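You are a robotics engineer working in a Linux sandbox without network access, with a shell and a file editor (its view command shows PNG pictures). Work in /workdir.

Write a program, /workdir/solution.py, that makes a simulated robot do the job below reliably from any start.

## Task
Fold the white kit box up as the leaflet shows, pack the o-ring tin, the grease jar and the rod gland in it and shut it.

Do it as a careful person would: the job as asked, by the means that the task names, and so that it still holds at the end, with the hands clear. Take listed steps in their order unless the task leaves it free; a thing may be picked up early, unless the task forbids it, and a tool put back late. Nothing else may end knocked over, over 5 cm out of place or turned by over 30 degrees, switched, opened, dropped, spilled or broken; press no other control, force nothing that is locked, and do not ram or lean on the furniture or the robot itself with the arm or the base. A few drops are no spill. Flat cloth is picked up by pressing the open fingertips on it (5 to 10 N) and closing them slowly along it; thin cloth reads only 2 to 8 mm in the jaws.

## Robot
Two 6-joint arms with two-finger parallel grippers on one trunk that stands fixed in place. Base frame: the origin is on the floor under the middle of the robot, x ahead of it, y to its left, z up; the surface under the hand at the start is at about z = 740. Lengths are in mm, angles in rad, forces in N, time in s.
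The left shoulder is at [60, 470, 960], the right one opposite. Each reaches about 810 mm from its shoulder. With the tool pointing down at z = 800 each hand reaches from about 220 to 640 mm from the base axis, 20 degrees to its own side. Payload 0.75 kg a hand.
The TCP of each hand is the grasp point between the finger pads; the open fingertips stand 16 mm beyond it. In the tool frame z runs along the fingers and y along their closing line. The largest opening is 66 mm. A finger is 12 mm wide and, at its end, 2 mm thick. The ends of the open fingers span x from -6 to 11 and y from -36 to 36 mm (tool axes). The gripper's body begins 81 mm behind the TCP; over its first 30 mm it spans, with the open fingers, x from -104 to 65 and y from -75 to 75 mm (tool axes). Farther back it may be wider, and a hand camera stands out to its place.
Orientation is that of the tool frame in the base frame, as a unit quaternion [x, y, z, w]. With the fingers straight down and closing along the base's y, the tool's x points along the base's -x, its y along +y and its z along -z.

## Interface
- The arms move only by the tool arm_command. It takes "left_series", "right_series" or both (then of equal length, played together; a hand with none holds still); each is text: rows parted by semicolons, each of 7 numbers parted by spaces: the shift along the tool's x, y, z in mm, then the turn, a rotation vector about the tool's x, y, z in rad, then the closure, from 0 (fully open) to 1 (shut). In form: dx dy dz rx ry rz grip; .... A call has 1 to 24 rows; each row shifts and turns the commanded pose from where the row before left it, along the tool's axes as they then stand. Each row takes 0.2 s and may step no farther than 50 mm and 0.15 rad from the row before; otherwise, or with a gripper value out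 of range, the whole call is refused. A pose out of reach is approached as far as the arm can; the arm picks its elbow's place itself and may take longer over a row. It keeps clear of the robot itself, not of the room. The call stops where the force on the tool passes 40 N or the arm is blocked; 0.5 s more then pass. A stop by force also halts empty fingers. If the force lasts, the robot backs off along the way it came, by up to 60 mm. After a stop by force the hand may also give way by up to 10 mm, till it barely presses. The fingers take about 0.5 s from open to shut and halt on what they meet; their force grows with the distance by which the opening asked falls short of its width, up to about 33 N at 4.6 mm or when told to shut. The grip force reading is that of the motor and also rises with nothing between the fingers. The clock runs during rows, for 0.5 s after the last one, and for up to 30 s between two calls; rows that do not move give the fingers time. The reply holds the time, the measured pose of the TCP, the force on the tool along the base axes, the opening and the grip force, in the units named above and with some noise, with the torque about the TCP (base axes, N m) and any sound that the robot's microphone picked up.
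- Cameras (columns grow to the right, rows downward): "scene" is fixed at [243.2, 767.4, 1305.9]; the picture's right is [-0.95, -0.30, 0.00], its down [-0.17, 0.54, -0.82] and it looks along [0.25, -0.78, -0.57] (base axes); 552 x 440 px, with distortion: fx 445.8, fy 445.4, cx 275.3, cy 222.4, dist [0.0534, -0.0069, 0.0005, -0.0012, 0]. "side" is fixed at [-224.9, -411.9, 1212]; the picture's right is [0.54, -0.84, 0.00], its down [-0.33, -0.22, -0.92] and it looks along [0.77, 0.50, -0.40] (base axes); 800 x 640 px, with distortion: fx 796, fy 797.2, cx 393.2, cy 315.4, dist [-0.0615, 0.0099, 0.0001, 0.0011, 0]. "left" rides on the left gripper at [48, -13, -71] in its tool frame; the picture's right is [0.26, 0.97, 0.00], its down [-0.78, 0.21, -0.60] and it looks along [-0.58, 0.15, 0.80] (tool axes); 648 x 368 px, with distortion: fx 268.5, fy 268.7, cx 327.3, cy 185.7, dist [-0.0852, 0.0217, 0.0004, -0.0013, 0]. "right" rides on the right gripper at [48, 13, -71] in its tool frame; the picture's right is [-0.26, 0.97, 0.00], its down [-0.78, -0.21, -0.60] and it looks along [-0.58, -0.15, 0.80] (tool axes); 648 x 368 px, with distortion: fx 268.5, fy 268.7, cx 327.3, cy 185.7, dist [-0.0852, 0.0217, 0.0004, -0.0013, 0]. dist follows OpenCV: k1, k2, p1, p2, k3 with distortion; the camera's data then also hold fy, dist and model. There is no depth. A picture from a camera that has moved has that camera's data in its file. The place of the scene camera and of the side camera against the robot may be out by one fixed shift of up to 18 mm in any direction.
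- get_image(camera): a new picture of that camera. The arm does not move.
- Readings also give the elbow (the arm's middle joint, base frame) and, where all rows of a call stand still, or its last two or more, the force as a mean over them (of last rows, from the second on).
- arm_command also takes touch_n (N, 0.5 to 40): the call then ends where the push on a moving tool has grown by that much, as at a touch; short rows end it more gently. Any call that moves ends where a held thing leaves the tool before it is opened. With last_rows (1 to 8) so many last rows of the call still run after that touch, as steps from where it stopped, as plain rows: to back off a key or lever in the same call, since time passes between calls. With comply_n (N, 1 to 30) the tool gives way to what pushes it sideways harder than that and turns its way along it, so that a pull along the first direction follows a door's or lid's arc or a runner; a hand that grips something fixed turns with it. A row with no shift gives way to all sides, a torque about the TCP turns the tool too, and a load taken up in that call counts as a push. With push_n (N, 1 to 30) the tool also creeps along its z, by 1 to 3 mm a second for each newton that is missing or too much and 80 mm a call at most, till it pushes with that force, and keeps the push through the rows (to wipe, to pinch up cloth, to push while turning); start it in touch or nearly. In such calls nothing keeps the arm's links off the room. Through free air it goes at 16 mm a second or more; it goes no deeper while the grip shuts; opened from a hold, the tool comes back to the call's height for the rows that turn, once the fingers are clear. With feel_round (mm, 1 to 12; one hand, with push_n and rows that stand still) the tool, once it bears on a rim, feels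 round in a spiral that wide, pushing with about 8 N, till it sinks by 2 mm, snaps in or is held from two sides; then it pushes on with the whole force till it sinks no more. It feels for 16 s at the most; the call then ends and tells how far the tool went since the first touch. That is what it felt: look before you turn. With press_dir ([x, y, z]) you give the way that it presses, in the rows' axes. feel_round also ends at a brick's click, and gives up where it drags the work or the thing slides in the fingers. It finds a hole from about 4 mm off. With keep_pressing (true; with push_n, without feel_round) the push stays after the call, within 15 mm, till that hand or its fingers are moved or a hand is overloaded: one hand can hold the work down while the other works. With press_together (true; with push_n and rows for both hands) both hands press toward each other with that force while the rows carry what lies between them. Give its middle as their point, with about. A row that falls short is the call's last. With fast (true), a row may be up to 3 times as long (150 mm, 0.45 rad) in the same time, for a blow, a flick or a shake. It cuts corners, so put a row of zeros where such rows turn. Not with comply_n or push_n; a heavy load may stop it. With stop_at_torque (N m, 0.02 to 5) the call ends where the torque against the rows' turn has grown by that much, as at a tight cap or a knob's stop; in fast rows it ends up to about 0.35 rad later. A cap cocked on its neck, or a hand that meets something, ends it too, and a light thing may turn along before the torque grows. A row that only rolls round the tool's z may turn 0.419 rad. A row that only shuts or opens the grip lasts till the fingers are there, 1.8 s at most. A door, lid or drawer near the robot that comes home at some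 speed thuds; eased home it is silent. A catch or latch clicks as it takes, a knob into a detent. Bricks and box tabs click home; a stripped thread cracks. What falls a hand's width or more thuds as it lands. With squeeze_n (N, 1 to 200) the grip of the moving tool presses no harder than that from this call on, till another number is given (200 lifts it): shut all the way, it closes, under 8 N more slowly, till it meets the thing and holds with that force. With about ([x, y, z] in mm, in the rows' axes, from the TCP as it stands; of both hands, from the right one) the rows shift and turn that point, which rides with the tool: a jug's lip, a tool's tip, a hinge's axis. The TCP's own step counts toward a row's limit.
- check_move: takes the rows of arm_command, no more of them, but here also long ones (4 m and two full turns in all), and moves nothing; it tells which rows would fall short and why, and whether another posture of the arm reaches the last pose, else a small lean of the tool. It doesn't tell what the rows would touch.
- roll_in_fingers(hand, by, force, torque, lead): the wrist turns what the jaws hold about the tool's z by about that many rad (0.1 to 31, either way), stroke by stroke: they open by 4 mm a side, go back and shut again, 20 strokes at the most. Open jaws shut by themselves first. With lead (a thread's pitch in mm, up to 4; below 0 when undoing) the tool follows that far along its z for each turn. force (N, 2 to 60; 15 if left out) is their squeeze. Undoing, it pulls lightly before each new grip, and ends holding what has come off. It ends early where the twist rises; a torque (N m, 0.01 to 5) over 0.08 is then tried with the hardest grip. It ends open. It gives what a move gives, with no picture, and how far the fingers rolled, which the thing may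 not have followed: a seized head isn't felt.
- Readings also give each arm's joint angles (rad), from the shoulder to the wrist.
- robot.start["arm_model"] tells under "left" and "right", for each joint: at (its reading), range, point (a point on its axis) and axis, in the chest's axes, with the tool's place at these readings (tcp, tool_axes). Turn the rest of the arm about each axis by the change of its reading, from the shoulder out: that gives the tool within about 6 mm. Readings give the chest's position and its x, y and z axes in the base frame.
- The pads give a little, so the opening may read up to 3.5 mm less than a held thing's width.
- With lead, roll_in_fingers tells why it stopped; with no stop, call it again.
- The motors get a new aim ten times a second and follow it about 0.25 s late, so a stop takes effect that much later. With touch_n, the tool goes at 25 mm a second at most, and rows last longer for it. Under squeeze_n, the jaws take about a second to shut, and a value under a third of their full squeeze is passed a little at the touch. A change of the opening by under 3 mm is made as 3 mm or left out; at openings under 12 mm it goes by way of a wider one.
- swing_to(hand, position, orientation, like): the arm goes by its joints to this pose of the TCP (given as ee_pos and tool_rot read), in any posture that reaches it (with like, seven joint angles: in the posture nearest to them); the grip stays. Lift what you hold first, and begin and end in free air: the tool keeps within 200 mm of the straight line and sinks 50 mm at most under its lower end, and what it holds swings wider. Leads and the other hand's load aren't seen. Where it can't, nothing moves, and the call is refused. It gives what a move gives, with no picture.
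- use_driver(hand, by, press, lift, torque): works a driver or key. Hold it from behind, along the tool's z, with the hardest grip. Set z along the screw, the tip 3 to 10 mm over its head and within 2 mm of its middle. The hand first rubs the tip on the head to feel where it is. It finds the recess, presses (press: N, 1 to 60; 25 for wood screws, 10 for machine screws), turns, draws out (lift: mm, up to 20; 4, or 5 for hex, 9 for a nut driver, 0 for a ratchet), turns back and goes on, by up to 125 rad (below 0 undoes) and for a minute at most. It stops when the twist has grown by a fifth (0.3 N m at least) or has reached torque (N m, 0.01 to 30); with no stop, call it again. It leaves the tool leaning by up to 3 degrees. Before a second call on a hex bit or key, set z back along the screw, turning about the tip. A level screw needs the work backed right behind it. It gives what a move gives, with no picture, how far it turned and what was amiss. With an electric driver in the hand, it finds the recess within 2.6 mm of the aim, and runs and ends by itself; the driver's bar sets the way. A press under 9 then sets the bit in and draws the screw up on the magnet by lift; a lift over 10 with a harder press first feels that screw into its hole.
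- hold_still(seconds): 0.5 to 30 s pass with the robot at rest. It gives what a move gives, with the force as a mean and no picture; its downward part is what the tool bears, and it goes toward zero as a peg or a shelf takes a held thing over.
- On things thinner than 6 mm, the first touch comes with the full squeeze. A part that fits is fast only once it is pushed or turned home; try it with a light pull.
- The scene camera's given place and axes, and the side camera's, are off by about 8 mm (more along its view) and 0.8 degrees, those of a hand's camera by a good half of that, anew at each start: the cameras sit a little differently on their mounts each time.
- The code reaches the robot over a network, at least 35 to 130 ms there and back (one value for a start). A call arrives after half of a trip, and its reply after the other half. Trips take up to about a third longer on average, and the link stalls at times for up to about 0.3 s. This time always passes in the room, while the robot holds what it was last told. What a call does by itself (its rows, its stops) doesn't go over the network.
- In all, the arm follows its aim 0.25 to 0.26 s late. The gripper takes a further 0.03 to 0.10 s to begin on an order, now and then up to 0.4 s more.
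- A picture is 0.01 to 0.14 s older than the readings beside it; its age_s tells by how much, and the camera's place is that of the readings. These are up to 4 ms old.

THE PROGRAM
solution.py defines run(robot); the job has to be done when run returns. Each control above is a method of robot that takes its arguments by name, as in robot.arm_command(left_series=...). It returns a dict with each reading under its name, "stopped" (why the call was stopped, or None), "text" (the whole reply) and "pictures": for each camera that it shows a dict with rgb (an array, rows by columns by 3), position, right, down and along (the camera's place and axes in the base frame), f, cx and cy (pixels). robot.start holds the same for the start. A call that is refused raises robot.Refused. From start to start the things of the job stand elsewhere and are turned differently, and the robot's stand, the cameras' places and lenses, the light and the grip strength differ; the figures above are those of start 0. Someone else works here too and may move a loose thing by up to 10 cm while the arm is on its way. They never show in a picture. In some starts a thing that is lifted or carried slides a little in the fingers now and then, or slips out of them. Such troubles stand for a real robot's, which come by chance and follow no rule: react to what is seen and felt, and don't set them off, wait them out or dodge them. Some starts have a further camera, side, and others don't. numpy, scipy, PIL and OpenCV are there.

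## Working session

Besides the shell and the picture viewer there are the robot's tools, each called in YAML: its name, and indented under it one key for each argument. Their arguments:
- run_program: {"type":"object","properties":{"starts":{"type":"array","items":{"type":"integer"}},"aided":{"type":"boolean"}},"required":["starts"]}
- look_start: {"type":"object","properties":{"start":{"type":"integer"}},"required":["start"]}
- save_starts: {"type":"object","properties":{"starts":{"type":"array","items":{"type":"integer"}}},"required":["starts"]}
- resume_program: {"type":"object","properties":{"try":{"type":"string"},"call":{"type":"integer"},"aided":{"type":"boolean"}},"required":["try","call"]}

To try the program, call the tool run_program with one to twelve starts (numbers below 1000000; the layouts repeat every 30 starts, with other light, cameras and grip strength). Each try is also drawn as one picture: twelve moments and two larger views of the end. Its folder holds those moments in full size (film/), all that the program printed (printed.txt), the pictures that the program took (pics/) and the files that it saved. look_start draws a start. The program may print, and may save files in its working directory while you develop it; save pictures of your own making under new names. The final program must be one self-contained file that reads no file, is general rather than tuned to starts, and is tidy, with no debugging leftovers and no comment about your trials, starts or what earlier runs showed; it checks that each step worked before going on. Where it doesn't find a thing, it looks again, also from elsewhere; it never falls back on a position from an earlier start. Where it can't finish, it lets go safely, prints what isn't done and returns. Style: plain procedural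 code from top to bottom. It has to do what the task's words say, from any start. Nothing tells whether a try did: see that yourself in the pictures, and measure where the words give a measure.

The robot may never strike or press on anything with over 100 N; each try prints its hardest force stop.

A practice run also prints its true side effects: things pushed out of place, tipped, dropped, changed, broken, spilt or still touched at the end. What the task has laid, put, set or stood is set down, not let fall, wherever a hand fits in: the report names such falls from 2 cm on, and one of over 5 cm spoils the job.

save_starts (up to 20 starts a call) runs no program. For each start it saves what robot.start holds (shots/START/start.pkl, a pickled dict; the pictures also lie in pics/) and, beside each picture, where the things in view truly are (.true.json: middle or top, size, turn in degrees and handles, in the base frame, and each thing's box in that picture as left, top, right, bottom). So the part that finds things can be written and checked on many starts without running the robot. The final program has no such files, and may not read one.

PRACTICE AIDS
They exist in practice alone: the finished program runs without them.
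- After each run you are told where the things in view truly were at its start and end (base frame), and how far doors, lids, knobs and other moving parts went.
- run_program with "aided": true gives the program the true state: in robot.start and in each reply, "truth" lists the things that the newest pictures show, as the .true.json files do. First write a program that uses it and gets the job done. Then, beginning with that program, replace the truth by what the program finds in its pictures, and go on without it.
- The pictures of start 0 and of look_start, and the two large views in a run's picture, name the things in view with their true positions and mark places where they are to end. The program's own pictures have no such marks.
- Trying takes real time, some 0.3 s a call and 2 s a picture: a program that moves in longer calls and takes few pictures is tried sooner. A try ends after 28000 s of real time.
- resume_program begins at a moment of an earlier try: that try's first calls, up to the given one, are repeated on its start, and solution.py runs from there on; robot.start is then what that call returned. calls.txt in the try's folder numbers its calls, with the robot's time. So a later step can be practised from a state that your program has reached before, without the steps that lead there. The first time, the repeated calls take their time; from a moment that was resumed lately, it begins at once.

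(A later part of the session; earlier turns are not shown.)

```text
truly, at the end (base frame, mm): white kit box middle [370.0, -16.0, 741.0], turned -15.0 degrees; o-ring tin middle [319.0, -13.0, 754.0], turned 5.0 degrees; white kit box inside top [370.0, -14.0, 743.0], turned -15.0 degrees; grease jar middle [377.0, -3.0, 755.0], turned -129.0 degrees; rod gland middle [417.0, -37.0, 754.0], turned -49.0 degrees; white kit box wall top middle [348.0, -97.0, 795.0], turned to 84.8 degrees (shut 90.0, open 0.0); white kit box front wall middle [348.0, -100.0, 768.0], turned to 89.5 degrees (shut 90.0, open 0.0); white kit box lid flap middle [351.0, -88.0, 772.0], turned to 87.3 degrees (shut 90.0, open 0.0); white kit box inner wall middle [349.0, -93.0, 769.0], turned to 94.4 degrees (shut 90.0, open 0.0); white kit box left front ear middle [283.0, -79.0, 768.0], turned to 89.6 degrees (shut 90.0, open 0.0); white kit box right front ear middle [413.0, -113.0, 768.0], turned to 89.6 degrees (shut 90.0, open 0.0); white kit box lid middle [371.0, -9.0, 794.0], turned to 92.4 degrees (shut 90.0, open 0.0); white kit box left lid wing middle [281.0, 11.0, 774.0], turned to 89.6 degrees (shut 90.0, open 0.0); white kit box left side middle [276.0, 9.0, 768.0], turned to 89.9 degrees (shut 90.0, open 0.0); white kit box right lid wing middle [460.0, -36.0, 774.0], turned to 88.1 degrees (shut 90.0, open 0.0); white kit box right side middle [463.0, -40.0, 768.0], turned to 89.9 degrees (shut 90.0, open 0.0)
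truly, parts that move: white kit box left front ear turns from 90 (shut) to 0 (open) degrees: -0 at the start, -73.9 to 156.9 on the way, 89.6 at the end; white kit box left side turns from 90 (shut) to 0 (open) degrees: 0 at the start, 0 to 159.7 on the way, 89.9 at the end; white kit box inner wall turns from 90 (shut) to 0 (open) degrees: -0 at the start, -0 to 109.9 on the way, 94.4 at the end; white kit box front wall turns from 90 (shut) to 0 (open) degrees: -0 at the start, -0.1 to 90.5 on the way, 89.5 at the end; white kit box wall top turns from 90 (shut) to 0 (open) degrees: -0 at the start, -0.2 to 98.1 on the way, 84.8 at the end; white kit box right front ear turns from 90 (shut) to 0 (open) degrees: -0 at the start, -71.6 to 154.9 on the way, 89.6 at the end; white kit box left back ear turns from 90 (shut) to 0 (open) degrees: 0 at the start, -73.9 to 156.9 on the way, 89.5 at the end; white kit box back wall turns from 90 (shut) to 0 (open) degrees: -0 at the start, -3.1 to 90.5 on the way, 87.6 at the end
The box is folded, packed and shut.

start 1026: the program ran to its end; ended at 1152 s after 567 calls; force stops 0; side effects: none; picture: runs/096_start1026/film.png
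truly, at the start (base frame, mm): white kit box middle [455.0, 185.0, 741.0], turned 11.0 degrees; o-ring tin middle [289.0, -164.0, 751.0], turned -85.0 degrees; white kit box inside top [455.0, 186.0, 743.0], turned 11.0 degrees; grease jar middle [384.0, -243.0, 752.0], turned 120.0 degrees; rod gland middle [501.0, -144.0, 751.0], turned 26.0 degrees; white kit box left front ear middle [355.0, 52.0, 741.0], turned to -0.0 degrees (shut 90.0, open 0.0); white kit box left side middle [334.0, 162.0, 741.0], turned to 0.0 degrees (shut 90.0, open 0.0); white kit box inner wall middle [487.0, 15.0, 741.0], turned to -0.0 degrees (shut 90.0, open 0.0); white kit box wall top middle [482.0, 44.0, 741.0], turned to -0.0 degrees (shut 90.0, open 0.0); white kit box left back ear middle [314.0, 273.0, 741.0], turned to 0.0 degrees (shut 90.0, open 0.0); white kit box front wall middle [476.0, 73.0, 741.0], turned to -0.0 degrees (shut 90.0, open 0.0); white kit box back wall middle [434.0, 296.0, 741.0], turned to -0.0 degrees (shut 90.0, open 0.0); white kit box left lid wing middle [303.0, 385.0, 741.0], turned to 0.0 degrees (shut 90.0, open 0.0)
truly, at the end (base frame, mm): white kit box middle [362.0, -11.0, 741.0], turned -14.0 degrees; o-ring tin middle [313.0, -7.0, 754.0], turned -152.0 degrees; white kit box inside top [363.0, -9.0, 743.0], turned -14.0 degrees; grease jar middle [368.0, 1.0, 755.0], turned 72.0 degrees; rod gland middle [411.0, -32.0, 754.0], turned -24.0 degrees; white kit box wall top middle [342.0, -92.0, 795.0], turned to 84.5 degrees (shut 90.0, open 0.0); white kit box front wall middle [341.0, -95.0, 768.0], turned to 89.5 degrees (shut 90.0, open 0.0); white kit box lid flap middle [344.0, -84.0, 772.0], turned to 87.3 degrees (shut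 90.0, open 0.0); white kit box inner wall middle [342.0, -88.0, 769.0], turned to 94.7 degrees (shut 90.0, open 0.0); white kit box left front ear middle [277.0, -75.0, 768.0], turned to 89.6 degrees (shut 90.0, open 0.0); white kit box right front ear middle [407.0, -108.0, 768.0], turned to 89.6 degrees (shut 90.0, open 0.0); white kit box lid middle [364.0, -4.0, 794.0], turned to 92.4 degrees (shut 90.0, open 0.0); white kit box left lid wing middle [274.0, 16.0, 774.0], turned to 89.0 degrees (shut 90.0, open 0.0); white kit box left side middle [269.0, 13.0, 768.0], turned to 90.2 degrees (shut 90.0, open 0.0); white kit box right lid wing middle [453.0, -30.0, 774.0], turned to 88.1 degrees (shut 90.0, open 0.0); white kit box right side middle [456.0, -35.0, 768.0], turned to 90.0 degrees (shut 90.0, open 0.0)
truly, parts that move: white kit box left front ear turns from 90 (shut) to 0 (open) degrees: -0 at the start, -70.9 to 156.2 on the way, 89.6 at the end; white kit box left side turns from 90 (shut) to 0 (open) degrees: 0 at the start, 0 to 158.8 on the way, 90.2 at the end; white kit box inner wall turns from 90 (shut) to 0 (open) degrees: -0 at the start, -0 to 109.6 on the way, 94.7 at the end; white kit box wall top turns from 90 (shut) to 0 (open) degrees: -0 at the start, -0.1 to 98.1 on the way, 84.5 at the end; white kit box left back ear turns from 90 (shut) to 0 (open) degrees: 0 at the start, -70.8 to 156.8 on the way, 89.5 at the end; white kit box front wall turns from 90 (shut) to 0 (open) degrees: -0 at the start, -0.1 to 90.5 on the way, 89.5 at the end; white kit box back wall turns from 90 (shut) to 0 (open) degrees: -0 at the start, -2.4 to 90.5 on the way, 87.6 at the end; white kit box left lid wing turns from 90 (shut) to 0 (open) degrees: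 0 at the start, 0 to 152.7 on the way, 89 at the end
The box is folded, packed and shut.

start 1027: the program ran to its end; ended at 1097 s after 548 calls; force stops 0; side effects: none; picture: runs/096_start1027/film.png
truly, at the start (base frame, mm): white kit box middle [401.0, 111.0, 741.0], turned -1.0 degrees; o-ring tin middle [496.0, -212.0, 751.0], turned -165.0 degrees; white kit box inside top [401.0, 113.0, 743.0], turned -1.0 degrees; grease jar middle [422.0, -141.0, 752.0], turned -65.0 degrees; rod gland middle [587.0, -193.0, 751.0], turned 30.0 degrees; white kit box inner wall middle [399.0, -61.0, 741.0], turned to -0.0 degrees (shut 90.0, open 0.0); white kit box wall top middle [399.0, -32.0, 741.0], turned to -0.0 degrees (shut 90.0, open 0.0); white kit box left side middle [278.0, 113.0, 741.0], turned to 0.0 degrees (shut 90.0, open 0.0); white kit box front wall middle [400.0, -2.0, 741.0], turned to -0.0 degrees (shut 90.0, open 0.0); white kit box left front ear middle [277.0, 0.0, 741.0], turned to -0.0 degrees (shut 90.0, open 0.0); white kit box left back ear middle [279.0, 225.0, 741.0], turned to 0.0 degrees (shut 90.0, open 0.0); white kit box right front ear middle [523.0, -3.0, 741.0], turned to -0.0 degrees (shut 90.0, open 0.0); white kit box back wall middle [402.0, 224.0, 741.0], turned to -0.0 degrees (shut 90.0, open 0.0); white kit box right side middle [524.0, 110.0, 741.0], turned to 0.0 degrees (shut 90.0, open 0.0); white kit box left lid wing middle [291.0, 337.0, 741.0], turned to 0.0 degrees (shut 90.0, open 0.0); white kit box lid middle [404.0, 332.0, 741.0], turned to 0.0 degrees (shut 90.0, open 0.0)
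truly, at the end (base frame, mm): white kit box middle [364.0, -10.0, 741.0], turned -15.0 degrees; o-ring tin middle [314.0, -5.0, 754.0], turned 149.0 degrees; white kit box inside top [365.0, -8.0, 743.0], turned -15.0 degrees; grease jar middle [369.0, 1.0, 755.0], turned -123.0 degrees; rod gland middle [412.0, -33.0, 754.0], turned -13.0 degrees; white kit box wall top middle [342.0, -91.0, 795.0], turned to 85.5 degrees (shut 90.0, open 0.0); white kit box front wall middle [341.0, -94.0, 768.0], turned to 89.5 degrees (shut 90.0, open 0.0); white kit box lid flap middle [344.0, -83.0, 772.0], turned to 87.3 degrees (shut 90.0, open 0.0); white kit box inner wall middle [343.0, -87.0, 769.0], turned to 93.7 degrees (shut 90.0, open 0.0); white kit box left front ear middle [277.0, -73.0, 768.0], turned to 89.6 degrees (shut 90.0, open 0.0); white kit box right front ear middle [407.0, -108.0, 768.0], turned to 89.6 degrees (shut 90.0, open 0.0); white kit box lid middle [366.0, -3.0, 795.0], turned to 92.4 degrees (shut 90.0, open 0.0); white kit box left lid wing middle [276.0, 18.0, 774.0], turned to 88.9 degrees (shut 90.0, open 0.0); white kit box left side middle [271.0, 16.0, 768.0], turned to 89.8 degrees (shut 90.0, open 0.0); white kit box right lid wing middle [455.0, -31.0, 774.0], turned to 88.0 degrees (shut 90.0, open 0.0); white kit box right side middle [457.0, -36.0, 768.0], turned to 89.8 degrees (shut 90.0, open 0.0)
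truly, parts that move: white kit box inner wall turns from 90 (shut) to 0 (open) degrees: -0 at the start, -0 to 109.5 on the way, 93.7 at the end; white kit box wall top turns from 90 (shut) to 0 (open) degrees: -0 at the start, -0.1 to 97.5 on the way, 85.5 at the end; white kit box left side turns from 90 (shut) to 0 (open) degrees: 0 at the start, 0 to 158.7 on the way, 89.8 at the end; white kit box front wall turns from 90 (shut) to 0 (open) degrees: -0 at the start, -0.1 to 90.5 on the way, 89.5 at the end; white kit box left front ear turns from 90 (shut) to 0 (open) degrees: -0 at the start, -70.6 to 156.4 on the way, 89.6 at the end; white kit box left back ear turns from 90 (shut) to 0 (open) degrees: 0 at the start, -70.5 to 156.9 on the way, 89.5 at the end; white kit box right front ear turns from 90 (shut) to 0 (open) degrees: -0 at the start, -69.6 to 156.4 on the way, 89.6 at the end; white kit box back wall turns from 90 (shut) to 0 (open) degrees: -0 at the start, -2.1 to 90.5 on the way, 87.6 at the end
The box is folded, packed and shut.

start 1028: the program ran to its end; ended at 1176 s after 587 calls; force stops 1, the hardest at 40 N; side effects: none; picture: runs/096_start1028/film.png
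truly, at the start (base frame, mm): white kit box middle [415.0, 178.0, 741.0], turned -48.0 degrees; o-ring tin middle [472.0, -109.0, 751.0], turned 42.0 degrees; white kit box inside top [416.0, 179.0, 743.0], turned -48.0 degrees; grease jar middle [559.0, -280.0, 752.0], turned 83.0 degrees; rod gland middle [349.0, -245.0, 751.0], turned 161.0 degrees; white kit box front wall middle [331.0, 102.0, 741.0], turned to -0.0 degrees (shut 90.0, open 0.0); white kit box wall top middle [309.0, 82.0, 741.0], turned to -0.0 degrees (shut 90.0, open 0.0); white kit box inner wall middle [287.0, 62.0, 741.0], turned to -0.0 degrees (shut 90.0, open 0.0); white kit box right front ear middle [414.0, 11.0, 741.0], turned to -0.0 degrees (shut 90.0, open 0.0); white kit box left front ear middle [249.0, 194.0, 741.0], turned to -0.0 degrees (shut 90.0, open 0.0); white kit box right side middle [498.0, 87.0, 741.0], turned to 0.0 degrees (shut 90.0, open 0.0); white kit box left side middle [332.0, 269.0, 741.0], turned to 0.0 degrees (shut 90.0, open 0.0); white kit box back wall middle [499.0, 254.0, 741.0], turned to -0.0 degrees (shut 90.0, open 0.0); white kit box right back ear middle [581.0, 162.0, 741.0], turned to 0.0 degrees (shut 90.0, open 0.0); white kit box left back ear middle [416.0, 345.0, 741.0], turned to 0.0 degrees (shut 90.0, open 0.0); white kit box lid middle [579.0, 327.0, 741.0], turned to 0.0 degrees (shut 90.0, open 0.0)
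truly, at the end (base frame, mm): white kit box middle [375.0, -8.0, 741.0], turned -15.0 degrees; o-ring tin middle [325.0, -5.0, 754.0], turned -14.0 degrees; white kit box inside top [375.0, -6.0, 743.0], turned -15.0 degrees; grease jar middle [382.0, 1.0, 755.0], turned 47.0 degrees; rod gland middle [424.0, -30.0, 754.0], turned 108.0 degrees; white kit box wall top middle [354.0, -88.0, 795.0], turned to 86.2 degrees (shut 90.0, open 0.0); white kit box front wall middle [353.0, -92.0, 768.0], turned to 89.5 degrees (shut 90.0, open 0.0); white kit box lid flap middle [356.0, -80.0, 773.0], turned to 87.5 degrees (shut 90.0, open 0.0); white kit box inner wall middle [355.0, -85.0, 769.0], turned to 93.0 degrees (shut 90.0, open 0.0); white kit box left front ear middle [289.0, -72.0, 768.0], turned to 89.6 degrees (shut 90.0, open 0.0); white kit box right front ear middle [419.0, -105.0, 768.0], turned to 89.6 degrees (shut 90.0, open 0.0); white kit box lid middle [376.0, -1.0, 795.0], turned to 92.1 degrees (shut 90.0, open 0.0); white kit box left lid wing middle [286.0, 19.0, 774.0], turned to 89.7 degrees (shut 90.0, open 0.0); white kit box left side middle [281.0, 17.0, 768.0], turned to 90.2 degrees (shut 90.0, open 0.0); white kit box right lid wing middle [465.0, -27.0, 774.0], turned to 88.5 degrees (shut 90.0, open 0.0); white kit box right side middle [468.0, -32.0, 768.0], turned to 90.1 degrees (shut 90.0, open 0.0)
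truly, parts that move: white kit box front wall turns from 90 (shut) to 0 (open) degrees: -0 at the start, -0.1 to 90.5 on the way, 89.5 at the end; white kit box wall top turns from 90 (shut) to 0 (open) degrees: -0 at the start, -0.1 to 98.2 on the way, 86.2 at the end; white kit box inner wall turns from 90 (shut) to 0 (open) degrees: -0 at the start, -0 to 106.6 on the way, 93 at the end; white kit box right front ear turns from 90 (shut) to 0 (open) degrees: -0 at the start, -69.4 to 155.9 on the way, 89.6 at the end; white kit box left front ear turns from 90 (shut) to 0 (open) degrees: -0 at the start, -71.7 to 156.2 on the way, 89.6 at the end; white kit box right side turns from 90 (shut) to 0 (open) degrees: 0 at the start, 0 to 158.3 on the way, 90.1 at the end; white kit box left side turns from 90 (shut) to 0 (open) degrees: 0 at the start, 0 to 159 on the way, 90.2 at the end; white kit box back wall turns from 90 (shut) to 0 (open) degrees: -0 at the start, -2.6 to 90.5 on the way, 87.6 at the end
sliding the blank into reach: stopped in row 19 (right hand): the force on the tool passed its limit at 40 N (the readings are from after the stop); the commanded pose is now the measured one; trying again
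The box is folded, packed and shut.

start 1029: the program ran to its end; ended at 1154 s after 582 calls; force stops 1, the hardest at 40 N; side effects: none; picture: runs/096_start1029/film.png
truly, at the start (base frame, mm): white kit box middle [426.0, 88.0, 741.0], turned 15.0 degrees; o-ring tin middle [428.0, -270.0, 751.0], turned 169.0 degrees; white kit box inside top [426.0, 89.0, 743.0], turned 15.0 degrees; grease jar middle [597.0, -193.0, 752.0], turned -136.0 degrees; rod gland middle [559.0, -109.0, 751.0], turned -141.0 degrees; white kit box left side middle [307.0, 56.0, 741.0], turned to 0.0 degrees (shut 90.0, open 0.0); white kit box left back ear middle [278.0, 165.0, 741.0], turned to 0.0 degrees (shut 90.0, open 0.0); white kit box back wall middle [397.0, 197.0, 741.0], turned to -0.0 degrees (shut 90.0, open 0.0); white kit box left front ear middle [337.0, -53.0, 741.0], turned to -0.0 degrees (shut 90.0, open 0.0); white kit box front wall middle [456.0, -22.0, 741.0], turned to -0.0 degrees (shut 90.0, open 0.0); white kit box left lid wing middle [259.0, 276.0, 741.0], turned to 0.0 degrees (shut 90.0, open 0.0); white kit box lid middle [369.0, 302.0, 741.0], turned to 0.0 degrees (shut 90.0, open 0.0); white kit box wall top middle [463.0, -50.0, 741.0], turned to -0.0 degrees (shut 90.0, open 0.0); white kit box right side middle [545.0, 120.0, 741.0], turned to 0.0 degrees (shut 90.0, open 0.0); white kit box right back ear middle [516.0, 228.0, 741.0], turned to 0.0 degrees (shut 90.0, open 0.0); white kit box inner wall middle [471.0, -79.0, 741.0], turned to -0.0 degrees (shut 90.0, open 0.0)
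truly, at the end (base frame, mm): white kit box middle [366.0, -10.0, 741.0], turned -15.0 degrees; o-ring tin middle [316.0, -6.0, 754.0], turned 125.0 degrees; white kit box inside top [367.0, -8.0, 743.0], turned -15.0 degrees; grease jar middle [373.0, 1.0, 755.0], turned -177.0 degrees; rod gland middle [415.0, -33.0, 754.0], turned 166.0 degrees; white kit box wall top middle [344.0, -91.0, 795.0], turned to 84.9 degrees (shut 90.0, open 0.0); white kit box front wall middle [343.0, -94.0, 768.0], turned to 89.5 degrees (shut 90.0, open 0.0); white kit box inner wall middle [345.0, -87.0, 769.0], turned to 94.3 degrees (shut 90.0, open 0.0); white kit box lid flap middle [347.0, -83.0, 771.0], turned to 87.1 degrees (shut 90.0, open 0.0); white kit box left front ear middle [280.0, -73.0, 768.0], turned to 89.6 degrees (shut 90.0, open 0.0); white kit box right front ear middle [409.0, -108.0, 768.0], turned to 89.6 degrees (shut 90.0, open 0.0); white kit box lid middle [368.0, -3.0, 794.0], turned to 92.7 degrees (shut 90.0, open 0.0); white kit box left lid wing middle [279.0, 18.0, 773.0], turned to 89.4 degrees (shut 90.0, open 0.0); white kit box left side middle [273.0, 15.0, 768.0], turned to 90.1 degrees (shut 90.0, open 0.0); white kit box right lid wing middle [457.0, -31.0, 773.0], turned to 88.1 degrees (shut 90.0, open 0.0); white kit box right side middle [460.0, -36.0, 768.0], turned to 90.0 degrees (shut 90.0, open 0.0)
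truly, parts that move: white kit box left side turns from 90 (shut) to 0 (open) degrees: 0 at the start, 0 to 159.5 on the way, 90.1 at the end; white kit box left back ear turns from 90 (shut) to 0 (open) degrees: 0 at the start, -73.2 to 157.2 on the way, 89.5 at the end; white kit box back wall turns from 90 (shut) to 0 (open) degrees: -0 at the start, -2.2 to 90.5 on the way, 87.6 at the end; white kit box left front ear turns from 90 (shut) to 0 (open) degrees: -0 at the start, -73.3 to 156.7 on the way, 89.6 at the end; white kit box front wall turns from 90 (shut) to 0 (open) degrees: -0 at the start, -0.1 to 90.5 on the way, 89.5 at the end; white kit box left lid wing turns from 90 (shut) to 0 (open) degrees: 0 at the start, 0 to 153.4 on the way, 89.4 at the end; white kit box lid turns from 90 (shut) to 0 (open) degrees: 0 at the start, -10.4 to 94.6 on the way, 92.7 at the end; white kit box wall top turns from 90 (shut) to 0 (open) degrees: -0 at the start, -0.2 to 98.1 on the way, 84.9 at the end
sliding the blank into reach: stopped in row 6 (left hand): the force on the tool passed its limit at 40 N (the readings are from after the stop); the commanded pose is now the measured one; trying again
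The box is folded, packed and shut.
```

View /workdir/runs/096_start1028/film.png

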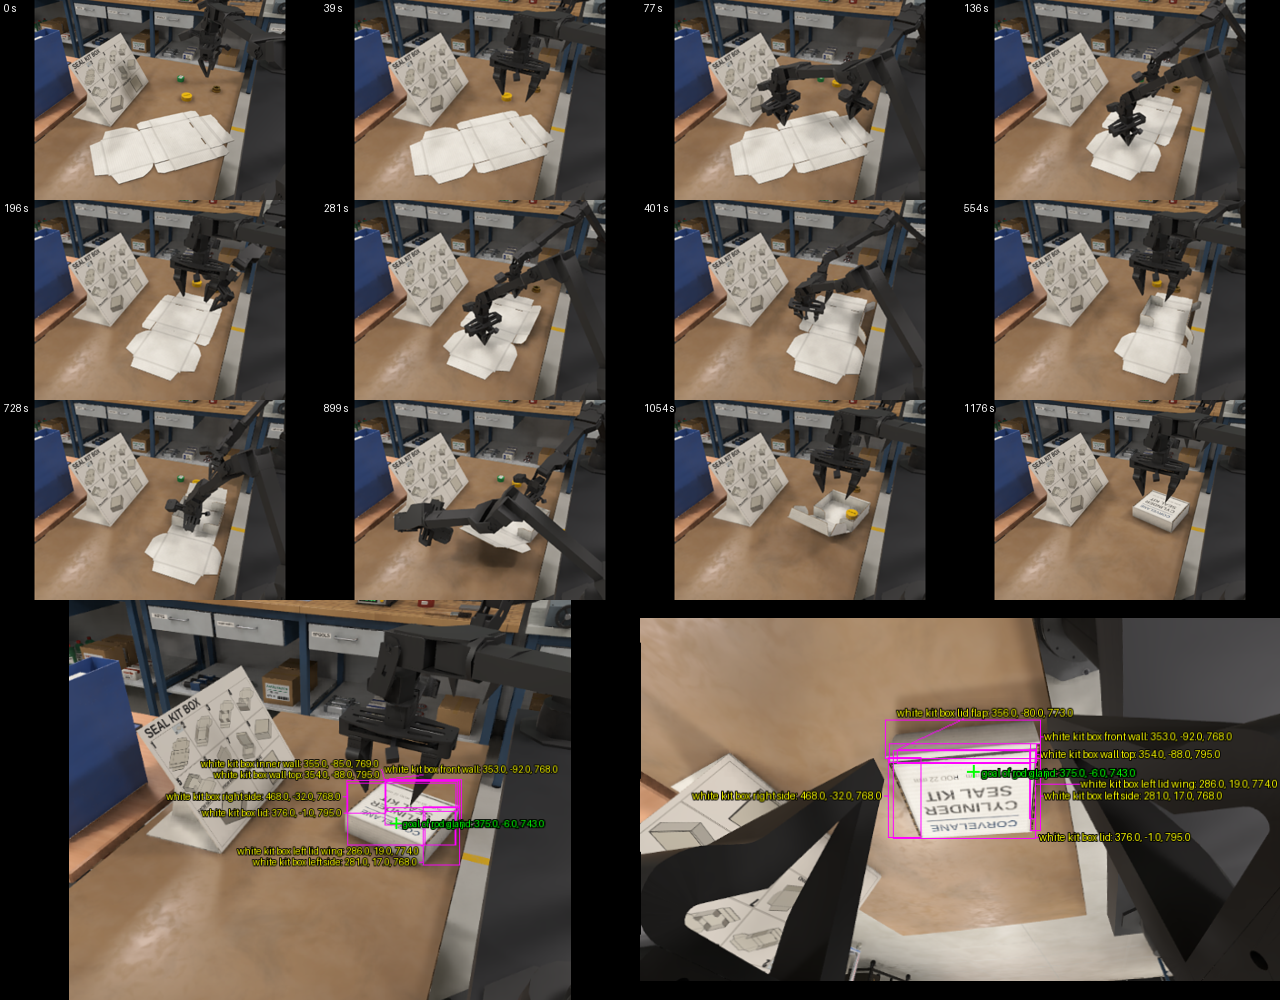

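```bash
cd /workdir; ls runs/096_start1028 runs/096_start1028/film; ls runs/096_start1028/pics | tail -3
```

```text
runs/096_start1028:
calls.txt
film
film.png
pics
printed.txt
solution.py

runs/096_start1028/film:
00_0s.png
01_39s.png
02_77s.png
03_136s.png
04_196s.png
05_281s.png
06_401s.png
07_554s.png
08_728s.png
09_899s.png
10_1054s.png
11_1176s.png
643_left.png
644_right.json
644_right.png
```

run_program:
  starts: [1030,1031,1032,1033,1034,1035,1036,1037,1038,1039]
  aided: false

```text
start 1030: the program ran to its end; ended at 1134 s after 581 calls; force stops 0; side effects: none; picture: runs/097_start1030/film.png
truly, at the start (base frame, mm): white kit box middle [455.0, 169.0, 741.0], turned -21.0 degrees; o-ring tin middle [439.0, -183.0, 751.0], turned 9.0 degrees; white kit box inside top [456.0, 171.0, 743.0], turned -21.0 degrees; grease jar middle [534.0, -103.0, 752.0], turned -73.0 degrees; rod gland middle [518.0, -231.0, 751.0], turned -58.0 degrees; white kit box left side middle [340.0, 214.0, 741.0], turned to 0.0 degrees (shut 90.0, open 0.0); white kit box left front ear middle [300.0, 108.0, 741.0], turned to -0.0 degrees (shut 90.0, open 0.0); white kit box left back ear middle [381.0, 319.0, 741.0], turned to 0.0 degrees (shut 90.0, open 0.0); white kit box front wall middle [414.0, 64.0, 741.0], turned to -0.0 degrees (shut 90.0, open 0.0); white kit box back wall middle [496.0, 275.0, 741.0], turned to -0.0 degrees (shut 90.0, open 0.0); white kit box wall top middle [404.0, 36.0, 741.0], turned to -0.0 degrees (shut 90.0, open 0.0); white kit box inner wall middle [393.0, 8.0, 741.0], turned to -0.0 degrees (shut 90.0, open 0.0); white kit box right side middle [570.0, 125.0, 741.0], turned to 0.0 degrees (shut 90.0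, open 0.0); white kit box left lid wing middle [430.0, 419.0, 741.0], turned to 0.0 degrees (shut 90.0, open 0.0); white kit box lid middle [534.0, 376.0, 741.0], turned to 0.0 degrees (shut 90.0, open 0.0); white kit box right front ear middle [529.0, 20.0, 741.0], turned to -0.0 degrees (shut 90.0, open 0.0)
truly, at the end (base frame, mm): white kit box middle [365.0, -21.0, 741.0], turned -16.0 degrees; o-ring tin middle [317.0, -18.0, 754.0], turned -43.0 degrees; white kit box inside top [365.0, -19.0, 743.0], turned -16.0 degrees; grease jar middle [374.0, -11.0, 755.0], turned -126.0 degrees; rod gland middle [414.0, -45.0, 754.0], turned -101.0 degrees; white kit box wall top middle [342.0, -101.0, 795.0], turned to 84.5 degrees (shut 90.0, open 0.0); white kit box front wall middle [341.0, -104.0, 768.0], turned to 89.5 degrees (shut 90.0, open 0.0); white kit box lid flap middle [344.0, -93.0, 772.0], turned to 87.3 degrees (shut 90.0, open 0.0); white kit box left front ear middle [277.0, -82.0, 768.0], turned to 89.6 degrees (shut 90.0, open 0.0); white kit box inner wall middle [343.0, -97.0, 769.0], turned to 94.7 degrees (shut 90.0, open 0.0); white kit box right front ear middle [407.0, -119.0, 768.0], turned to 89.6 degrees (shut 90.0, open 0.0); white kit box lid middle [367.0, -14.0, 794.0], turned to 92.4 degrees (shut 90.0, open 0.0); white kit box left lid wing middle [277.0, 8.0, 774.0], turned to 89.3 degrees (shut 90.0, open 0.0); white kit box left side middle [272.0, 6.0, 768.0], turned to 89.8 degrees (shut 90.0, open 0.0); white kit box right lid wing middle [455.0, -42.0, 774.0], turned to 88.1 degrees (shut 90.0, open 0.0); white kit box right side middle [458.0, -47.0, 768.0], turned to 89.9 degrees (shut 90.0, open 0.0)
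truly, parts that move: white kit box left side turns from 90 (shut) to 0 (open) degrees: 0 at the start, 0 to 159.1 on the way, 89.8 at the end; white kit box left front ear turns from 90 (shut) to 0 (open) degrees: -0 at the start, -72 to 156.3 on the way, 89.6 at the end; white kit box left back ear turns from 90 (shut) to 0 (open) degrees: 0 at the start, -72 to 155.7 on the way, 89.5 at the end; white kit box front wall turns from 90 (shut) to 0 (open) degrees: -0 at the start, -0.1 to 90.5 on the way, 89.5 at the end; white kit box back wall turns from 90 (shut) to 0 (open) degrees: -0 at the start, -2 to 90.5 on the way, 87.6 at the end; white kit box wall top turns from 90 (shut) to 0 (open) degrees: -0 at the start, -0.1 to 97.8 on the way, 84.5 at the end; white kit box inner wall turns from 90 (shut) to 0 (open) degrees: -0 at the start, -0 to 110 on the way, 94.7 at the end; white kit box right side turns from 90 (shut) to 0 (open) degrees: 0 at the start, 0 to 159 on the way, 89.9 at the end
The box is folded, packed and shut.

start 1031: the program ran to its end; ended at 1100 s after 536 calls; force stops 0; side effects: none; picture: runs/097_start1031/film.png
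truly, at the start (base frame, mm): white kit box middle [411.0, 10.0, 741.0], turned 0.0 degrees; o-ring tin middle [415.0, -220.0, 751.0], turned -117.0 degrees; white kit box inside top [411.0, 11.0, 743.0], turned 0.0 degrees; grease jar middle [394.0, -332.0, 752.0], turned 31.0 degrees; rod gland middle [535.0, -248.0, 751.0], turned -79.0 degrees; white kit box left side middle [288.0, 9.0, 741.0], turned to 0.0 degrees (shut 90.0, open 0.0); white kit box front wall middle [412.0, -104.0, 741.0], turned to -0.0 degrees (shut 90.0, open 0.0); white kit box back wall middle [410.0, 123.0, 741.0], turned to -0.0 degrees (shut 90.0, open 0.0); white kit box left front ear middle [289.0, -104.0, 741.0], turned to -0.0 degrees (shut 90.0, open 0.0); white kit box left back ear middle [287.0, 121.0, 741.0], turned to 0.0 degrees (shut 90.0, open 0.0); white kit box wall top middle [412.0, -134.0, 741.0], turned to -0.0 degrees (shut 90.0, open 0.0); white kit box right side middle [534.0, 11.0, 741.0], turned to 0.0 degrees (shut 90.0, open 0.0); white kit box inner wall middle [413.0, -163.0, 741.0], turned to -0.0 degrees (shut 90.0, open 0.0); white kit box right front ear middle [535.0, -102.0, 741.0], turned to -0.0 degrees (shut 90.0, open 0.0); white kit box right back ear middle [533.0, 123.0, 741.0], turned to 0.0 degrees (shut 90.0, open 0.0); white kit box lid middle [409.0, 231.0, 741.0], turned to 0.0 degrees (shut 90.0, open 0.0)
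truly, at the end (base frame, mm): white kit box middle [367.0, -11.0, 741.0], turned -15.0 degrees; o-ring tin middle [316.0, -6.0, 754.0], turned -166.0 degrees; white kit box inside top [367.0, -10.0, 743.0], turned -15.0 degrees; grease jar middle [373.0, 1.0, 755.0], turned -6.0 degrees; rod gland middle [414.0, -34.0, 754.0], turned -119.0 degrees; white kit box wall top middle [344.0, -92.0, 795.0], turned to 84.9 degrees (shut 90.0, open 0.0); white kit box front wall middle [343.0, -95.0, 768.0], turned to 89.5 degrees (shut 90.0, open 0.0); white kit box lid flap middle [346.0, -84.0, 773.0], turned to 87.4 degrees (shut 90.0, open 0.0); white kit box inner wall middle [345.0, -88.0, 769.0], turned to 94.3 degrees (shut 90.0, open 0.0); white kit box left front ear middle [280.0, -74.0, 768.0], turned to 89.6 degrees (shut 90.0, open 0.0); white kit box right front ear middle [409.0, -110.0, 768.0], turned to 89.6 degrees (shut 90.0, open 0.0); white kit box lid middle [368.0, -4.0, 795.0], turned to 92.3 degrees (shut 90.0, open 0.0); white kit box left lid wing middle [279.0, 17.0, 774.0], turned to 89.2 degrees (shut 90.0, open 0.0); white kit box left side middle [274.0, 14.0, 768.0], turned to 89.8 degrees (shut 90.0, open 0.0); white kit box right lid wing middle [457.0, -33.0, 774.0], turned to 88.2 degrees (shut 90.0, open 0.0); white kit box right side middle [460.0, -37.0, 768.0], turned to 89.9 degrees (shut 90.0, open 0.0)
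truly, parts that move: white kit box left side turns from 90 (shut) to 0 (open) degrees: 0 at the start, 0 to 159.1 on the way, 89.8 at the end; white kit box front wall turns from 90 (shut) to 0 (open) degrees: -0 at the start, -0.1 to 90.5 on the way, 89.5 at the end; white kit box back wall turns from 90 (shut) to 0 (open) degrees: -0 at the start, -1.7 to 90.5 on the way, 87.6 at the end; white kit box left front ear turns from 90 (shut) to 0 (open) degrees: -0 at the start, -71.8 to 156.6 on the way, 89.6 at the end; white kit box left back ear turns from 90 (shut) to 0 (open) degrees: 0 at the start, -71.8 to 156.9 on the way, 89.5 at the end; white kit box wall top turns from 90 (shut) to 0 (open) degrees: -0 at the start, -0.2 to 97.8 on the way, 84.9 at the end; white kit box right side turns from 90 (shut) to 0 (open) degrees: 0 at the start, 0 to 159 on the way, 89.9 at the end; white kit box inner wall turns from 90 (shut) to 0 (open) degrees: -0 at the start, -0 to 109.5 on the way, 94.3 at the end
The box is folded, packed and shut.

start 1032: the program ran to its end; ended at 1149 s after 573 calls; force stops 1, the hardest at 40 N; side effects: none; picture: runs/097_start1032/film.png
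truly, at the start (base frame, mm): white kit box middle [435.0, 21.0, 741.0], turned -9.0 degrees; o-ring tin middle [310.0, -276.0, 751.0], turned 56.0 degrees; white kit box inside top [435.0, 23.0, 743.0], turned -9.0 degrees; grease jar middle [302.0, -192.0, 752.0], turned 94.0 degrees; rod gland middle [549.0, -233.0, 751.0], turned 180.0 degrees; white kit box left side middle [313.0, 40.0, 741.0], turned to 0.0 degrees (shut 90.0, open 0.0); white kit box left back ear middle [331.0, 151.0, 741.0], turned to 0.0 degrees (shut 90.0, open 0.0); white kit box back wall middle [453.0, 133.0, 741.0], turned to -0.0 degrees (shut 90.0, open 0.0); white kit box inner wall middle [408.0, -149.0, 741.0], turned to -0.0 degrees (shut 90.0, open 0.0); white kit box left front ear middle [296.0, -71.0, 741.0], turned to -0.0 degrees (shut 90.0, open 0.0); white kit box wall top middle [413.0, -120.0, 741.0], turned to -0.0 degrees (shut 90.0, open 0.0); white kit box front wall middle [417.0, -91.0, 741.0], turned to -0.0 degrees (shut 90.0, open 0.0); white kit box left lid wing middle [359.0, 261.0, 741.0], turned to 0.0 degrees (shut 90.0, open 0.0); white kit box lid middle [470.0, 240.0, 741.0], turned to 0.0 degrees (shut 90.0, open 0.0); white kit box right side middle [557.0, 2.0, 741.0], turned to 0.0 degrees (shut 90.0, open 0.0); white kit box right back ear middle [574.0, 113.0, 741.0], turned to 0.0 degrees (shut 90.0, open 0.0)
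truly, at the end (base frame, mm): white kit box middle [369.0, -9.0, 741.0], turned -15.0 degrees; o-ring tin middle [318.0, -3.0, 754.0], turned 3.0 degrees; white kit box inside top [370.0, -7.0, 743.0], turned -15.0 degrees; grease jar middle [375.0, 3.0, 755.0], turned 30.0 degrees; rod gland middle [417.0, -32.0, 754.0], turned 139.0 degrees; white kit box wall top middle [347.0, -90.0, 795.0], turned to 84.4 degrees (shut 90.0, open 0.0); white kit box front wall middle [347.0, -93.0, 768.0], turned to 89.5 degrees (shut 90.0, open 0.0); white kit box inner wall middle [348.0, -86.0, 769.0], turned to 94.8 degrees (shut 90.0, open 0.0); white kit box lid flap middle [350.0, -82.0, 771.0], turned to 86.9 degrees (shut 90.0, open 0.0); white kit box left front ear middle [282.0, -72.0, 768.0], turned to 89.6 degrees (shut 90.0, open 0.0); white kit box right front ear middle [412.0, -107.0, 768.0], turned to 89.6 degrees (shut 90.0, open 0.0); white kit box lid middle [371.0, -2.0, 794.0], turned to 92.9 degrees (shut 90.0, open 0.0); white kit box left lid wing middle [281.0, 19.0, 773.0], turned to 89.4 degrees (shut 90.0, open 0.0); white kit box left side middle [276.0, 16.0, 768.0], turned to 89.7 degrees (shut 90.0, open 0.0); white kit box right lid wing middle [460.0, -30.0, 773.0], turned to 88.1 degrees (shut 90.0, open 0.0); white kit box right side middle [462.0, -34.0, 768.0], turned to 90.0 degrees (shut 90.0, open 0.0)
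truly, parts that move: white kit box left side turns from 90 (shut) to 0 (open) degrees: 0 at the start, 0 to 148.7 on the way, 89.7 at the end; white kit box left back ear turns from 90 (shut) to 0 (open) degrees: 0 at the start, -35.1 to 156.6 on the way, 89.7 at the end; white kit box back wall turns from 90 (shut) to 0 (open) degrees: -0 at the start, -2 to 90.5 on the way, 87.7 at the end; white kit box inner wall turns from 90 (shut) to 0 (open) degrees: -0 at the start, -0 to 109.5 on the way, 94.8 at the end; white kit box left front ear turns from 90 (shut) to 0 (open) degrees: -0 at the start, -35.2 to 156.3 on the way, 89.6 at the end; white kit box wall top turns from 90 (shut) to 0 (open) degrees: -0 at the start, -0.1 to 98.3 on the way, 84.4 at the end; white kit box front wall turns from 90 (shut) to 0 (open) degrees: -0 at the start, -0.1 to 90.5 on the way, 89.5 at the end; white kit box left lid wing turns from 90 (shut) to 0 (open) degrees: 0 at the start, 0 to 153 on the way, 89.4 at the end
folding up the left side: stopped in row 3 (right hand): the force on the tool passed its limit at 40 N (the readings are from after the stop); the commanded pose is now the measured one; trying again
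The box is folded, packed and shut.

start 1033: the program ran to its end; ended at 1106 s after 539 calls; force stops 0; side effects: none; picture: runs/097_start1033/film.png
truly, at the start (base frame, mm): white kit box middle [418.0, 53.0, 741.0], turned -11.0 degrees; o-ring tin middle [311.0, -264.0, 751.0], turned -135.0 degrees; white kit box inside top [419.0, 54.0, 743.0], turned -11.0 degrees; grease jar middle [469.0, -228.0, 752.0], turned 2.0 degrees; rod gland middle [547.0, -319.0, 751.0], turned 169.0 degrees; white kit box front wall middle [397.0, -58.0, 741.0], turned to -0.0 degrees (shut 90.0, open 0.0); white kit box left front ear middle [276.0, -34.0, 741.0], turned to -0.0 degrees (shut 90.0, open 0.0); white kit box left side middle [298.0, 76.0, 741.0], turned to 0.0 degrees (shut 90.0, open 0.0); white kit box wall top middle [391.0, -88.0, 741.0], turned to -0.0 degrees (shut 90.0, open 0.0); white kit box inner wall middle [385.0, -117.0, 741.0], turned to -0.0 degrees (shut 90.0, open 0.0); white kit box back wall middle [440.0, 164.0, 741.0], turned to -0.0 degrees (shut 90.0, open 0.0); white kit box left back ear middle [319.0, 187.0, 741.0], turned to 0.0 degrees (shut 90.0, open 0.0); white kit box right front ear middle [518.0, -81.0, 741.0], turned to -0.0 degrees (shut 90.0, open 0.0); white kit box right side middle [539.0, 29.0, 741.0], turned to 0.0 degrees (shut 90.0, open 0.0); white kit box right back ear middle [561.0, 140.0, 741.0], turned to 0.0 degrees (shut 90.0, open 0.0); white kit box lid middle [461.0, 270.0, 741.0], turned to 0.0 degrees (shut 90.0, open 0.0)
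truly, at the end (base frame, mm): white kit box middle [367.0, 1.0, 741.0], turned -14.0 degrees; o-ring tin middle [315.0, 4.0, 754.0], turned 171.0 degrees; white kit box inside top [368.0, 2.0, 743.0], turned -14.0 degrees; grease jar middle [370.0, 9.0, 755.0], turned -42.0 degrees; rod gland middle [415.0, -22.0, 754.0], turned 138.0 degrees; white kit box wall top middle [347.0, -80.0, 795.0], turned to 85.8 degrees (shut 90.0, open 0.0); white kit box front wall middle [346.0, -84.0, 768.0], turned to 89.5 degrees (shut 90.0, open 0.0); white kit box lid flap middle [349.0, -72.0, 772.0], turned to 87.3 degrees (shut 90.0, open 0.0); white kit box left front ear middle [282.0, -64.0, 768.0], turned to 89.6 degrees (shut 90.0, open 0.0); white kit box inner wall middle [348.0, -77.0, 769.0], turned to 93.4 degrees (shut 90.0, open 0.0); white kit box right front ear middle [412.0, -97.0, 768.0], turned to 89.6 degrees (shut 90.0, open 0.0); white kit box lid middle [369.0, 8.0, 794.0], turned to 92.4 degrees (shut 90.0, open 0.0); white kit box left lid wing middle [279.0, 27.0, 774.0], turned to 89.1 degrees (shut 90.0, open 0.0); white kit box left side middle [273.0, 24.0, 768.0], turned to 89.7 degrees (shut 90.0, open 0.0); white kit box right lid wing middle [458.0, -18.0, 774.0], turned to 88.1 degrees (shut 90.0, open 0.0); white kit box right side middle [461.0, -23.0, 768.0], turned to 90.1 degrees (shut 90.0, open 0.0)
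truly, parts that move: white kit box front wall turns from 90 (shut) to 0 (open) degrees: -0 at the start, -0.1 to 90.5 on the way, 89.5 at the end; white kit box left front ear turns from 90 (shut) to 0 (open) degrees: -0 at the start, -34.1 to 156.5 on the way, 89.6 at the end; white kit box left side turns from 90 (shut) to 0 (open) degrees: 0 at the start, 0 to 148.5 on the way, 89.7 at the end; white kit box wall top turns from 90 (shut) to 0 (open) degrees: -0 at the start, -0.2 to 98.1 on the way, 85.8 at the end; white kit box inner wall turns from 90 (shut) to 0 (open) degrees: -0 at the start, -0 to 105.4 on the way, 93.4 at the end; white kit box back wall turns from 90 (shut) to 0 (open) degrees: -0 at the start, -2.8 to 90.5 on the way, 87.6 at the end; white kit box left back ear turns from 90 (shut) to 0 (open) degrees: 0 at the start, -34.1 to 156.7 on the way, 89.6 at the end; white kit box right front ear turns from 90 (shut) to 0 (open) degrees: -0 at the start, -68.8 to 155.9 on the way, 89.6 at the end
The box is folded, packed and shut.

start 1034: the program ran to its end; ended at 1167 s after 581 calls; force stops 1, the hardest at 40 N; side effects: none; picture: runs/097_start1034/film.png
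truly, at the start (base frame, mm): white kit box middle [394.0, 176.0, 741.0], turned 2.0 degrees; o-ring tin middle [342.0, -240.0, 751.0], turned -35.0 degrees; white kit box inside top [394.0, 178.0, 743.0], turned 2.0 degrees; grease jar middle [422.0, -163.0, 752.0], turned 94.0 degrees; rod gland middle [517.0, -145.0, 751.0], turned 100.0 degrees; white kit box front wall middle [397.0, 63.0, 741.0], turned to -0.0 degrees (shut 90.0, open 0.0); white kit box left front ear middle [274.0, 60.0, 741.0], turned to -0.0 degrees (shut 90.0, open 0.0); white kit box left side middle [271.0, 173.0, 741.0], turned to 0.0 degrees (shut 90.0, open 0.0); white kit box wall top middle [398.0, 33.0, 741.0], turned to -0.0 degrees (shut 90.0, open 0.0); white kit box inner wall middle [399.0, 4.0, 741.0], turned to -0.0 degrees (shut 90.0, open 0.0); white kit box back wall middle [390.0, 289.0, 741.0], turned to -0.0 degrees (shut 90.0, open 0.0); white kit box left back ear middle [267.0, 285.0, 741.0], turned to 0.0 degrees (shut 90.0, open 0.0); white kit box right front ear middle [520.0, 67.0, 741.0], turned to -0.0 degrees (shut 90.0, open 0.0); white kit box right side middle [517.0, 180.0, 741.0], turned to 0.0 degrees (shut 90.0, open 0.0); white kit box right back ear middle [513.0, 292.0, 741.0], turned to 0.0 degrees (shut 90.0, open 0.0); white kit box lid middle [387.0, 397.0, 741.0], turned to 0.0 degrees (shut 90.0, open 0.0)
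truly, at the end (base frame, mm): white kit box middle [366.0, -12.0, 741.0], turned -15.0 degrees; o-ring tin middle [315.0, -8.0, 754.0], turned -89.0 degrees; white kit box inside top [366.0, -10.0, 743.0], turned -15.0 degrees; grease jar middle [372.0, 0.0, 755.0], turned 39.0 degrees; rod gland middle [413.0, -34.0, 754.0], turned 50.0 degrees; white kit box wall top middle [344.0, -93.0, 795.0], turned to 84.8 degrees (shut 90.0, open 0.0); white kit box front wall middle [344.0, -96.0, 768.0], turned to 89.5 degrees (shut 90.0, open 0.0); white kit box lid flap middle [347.0, -84.0, 773.0], turned to 87.6 degrees (shut 90.0, open 0.0); white kit box inner wall middle [345.0, -89.0, 769.0], turned to 94.4 degrees (shut 90.0, open 0.0); white kit box left front ear middle [279.0, -75.0, 768.0], turned to 89.6 degrees (shut 90.0, open 0.0); white kit box right front ear middle [409.0, -110.0, 768.0], turned to 89.6 degrees (shut 90.0, open 0.0); white kit box lid middle [368.0, -5.0, 795.0], turned to 92.1 degrees (shut 90.0, open 0.0); white kit box left lid wing middle [278.0, 15.0, 774.0], turned to 89.4 degrees (shut 90.0, open 0.0); white kit box left side middle [273.0, 13.0, 768.0], turned to 89.7 degrees (shut 90.0, open 0.0); white kit box right lid wing middle [456.0, -32.0, 774.0], turned to 88.1 degrees (shut 90.0, open 0.0); white kit box right side middle [459.0, -37.0, 768.0], turned to 90.1 degrees (shut 90.0, open 0.0)
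truly, parts that move: white kit box front wall turns from 90 (shut) to 0 (open) degrees: -0 at the start, -0.1 to 90.5 on the way, 89.5 at the end; white kit box left front ear turns from 90 (shut) to 0 (open) degrees: -0 at the start, -45.8 to 156.9 on the way, 89.6 at the end; white kit box left side turns from 90 (shut) to 0 (open) degrees: 0 at the start, 0 to 151.6 on the way, 89.7 at the end; white kit box wall top turns from 90 (shut) to 0 (open) degrees: -0 at the start, -0.1 to 97.7 on the way, 84.8 at the end; white kit box inner wall turns from 90 (shut) to 0 (open) degrees: -0 at the start, -0 to 109.4 on the way, 94.4 at the end; white kit box back wall turns from 90 (shut) to 0 (open) degrees: -0 at the start, -2.4 to 90.5 on the way, 87.6 at the end; white kit box left back ear turns from 90 (shut) to 0 (open) degrees: 0 at the start, -45.7 to 156.5 on the way, 89.5 at the end; white kit box right front ear turns from 90 (shut) to 0 (open) degrees: -0 at the start, -68.6 to 156.3 on the way, 89.6 at the end
sliding the blank into reach: stopped in row 16 (left hand): the force on the tool passed its limit at 40 N (the readings are from after the stop); the commanded pose is now the measured one; trying again
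The box is folded, packed and shut.

start 1035: the program ran to its end; ended at 1142 s after 563 calls; force stops 0; side effects: none; picture: runs/097_start1035/film.png
truly, at the start (base frame, mm): white kit box middle [351.0, 105.0, 741.0], turned 29.0 degrees; o-ring tin middle [443.0, -368.0, 751.0], turned -131.0 degrees; white kit box inside top [350.0, 107.0, 743.0], turned 29.0 degrees; grease jar middle [341.0, -176.0, 752.0], turned 49.0 degrees; rod gland middle [437.0, -235.0, 751.0], turned -72.0 degrees; white kit box front wall middle [406.0, 6.0, 741.0], turned to -0.0 degrees (shut 90.0, open 0.0); white kit box wall top middle [420.0, -20.0, 741.0], turned to -0.0 degrees (shut 90.0, open 0.0); white kit box left side middle [243.0, 46.0, 741.0], turned to 0.0 degrees (shut 90.0, open 0.0); white kit box left front ear middle [298.0, -53.0, 741.0], turned to -0.0 degrees (shut 90.0, open 0.0); white kit box inner wall middle [434.0, -46.0, 741.0], turned to -0.0 degrees (shut 90.0, open 0.0); white kit box right side middle [459.0, 165.0, 741.0], turned to -0.0 degrees (shut 90.0, open 0.0); white kit box back wall middle [296.0, 204.0, 741.0], turned to -0.0 degrees (shut 90.0, open 0.0); white kit box right front ear middle [513.0, 66.0, 741.0], turned to -0.0 degrees (shut 90.0, open 0.0); white kit box left back ear middle [189.0, 144.0, 741.0], turned to 0.0 degrees (shut 90.0, open 0.0); white kit box right back ear middle [404.0, 263.0, 741.0], turned to 0.0 degrees (shut 90.0, open 0.0); white kit box lid middle [244.0, 299.0, 741.0], turned to -0.0 degrees (shut 90.0, open 0.0)
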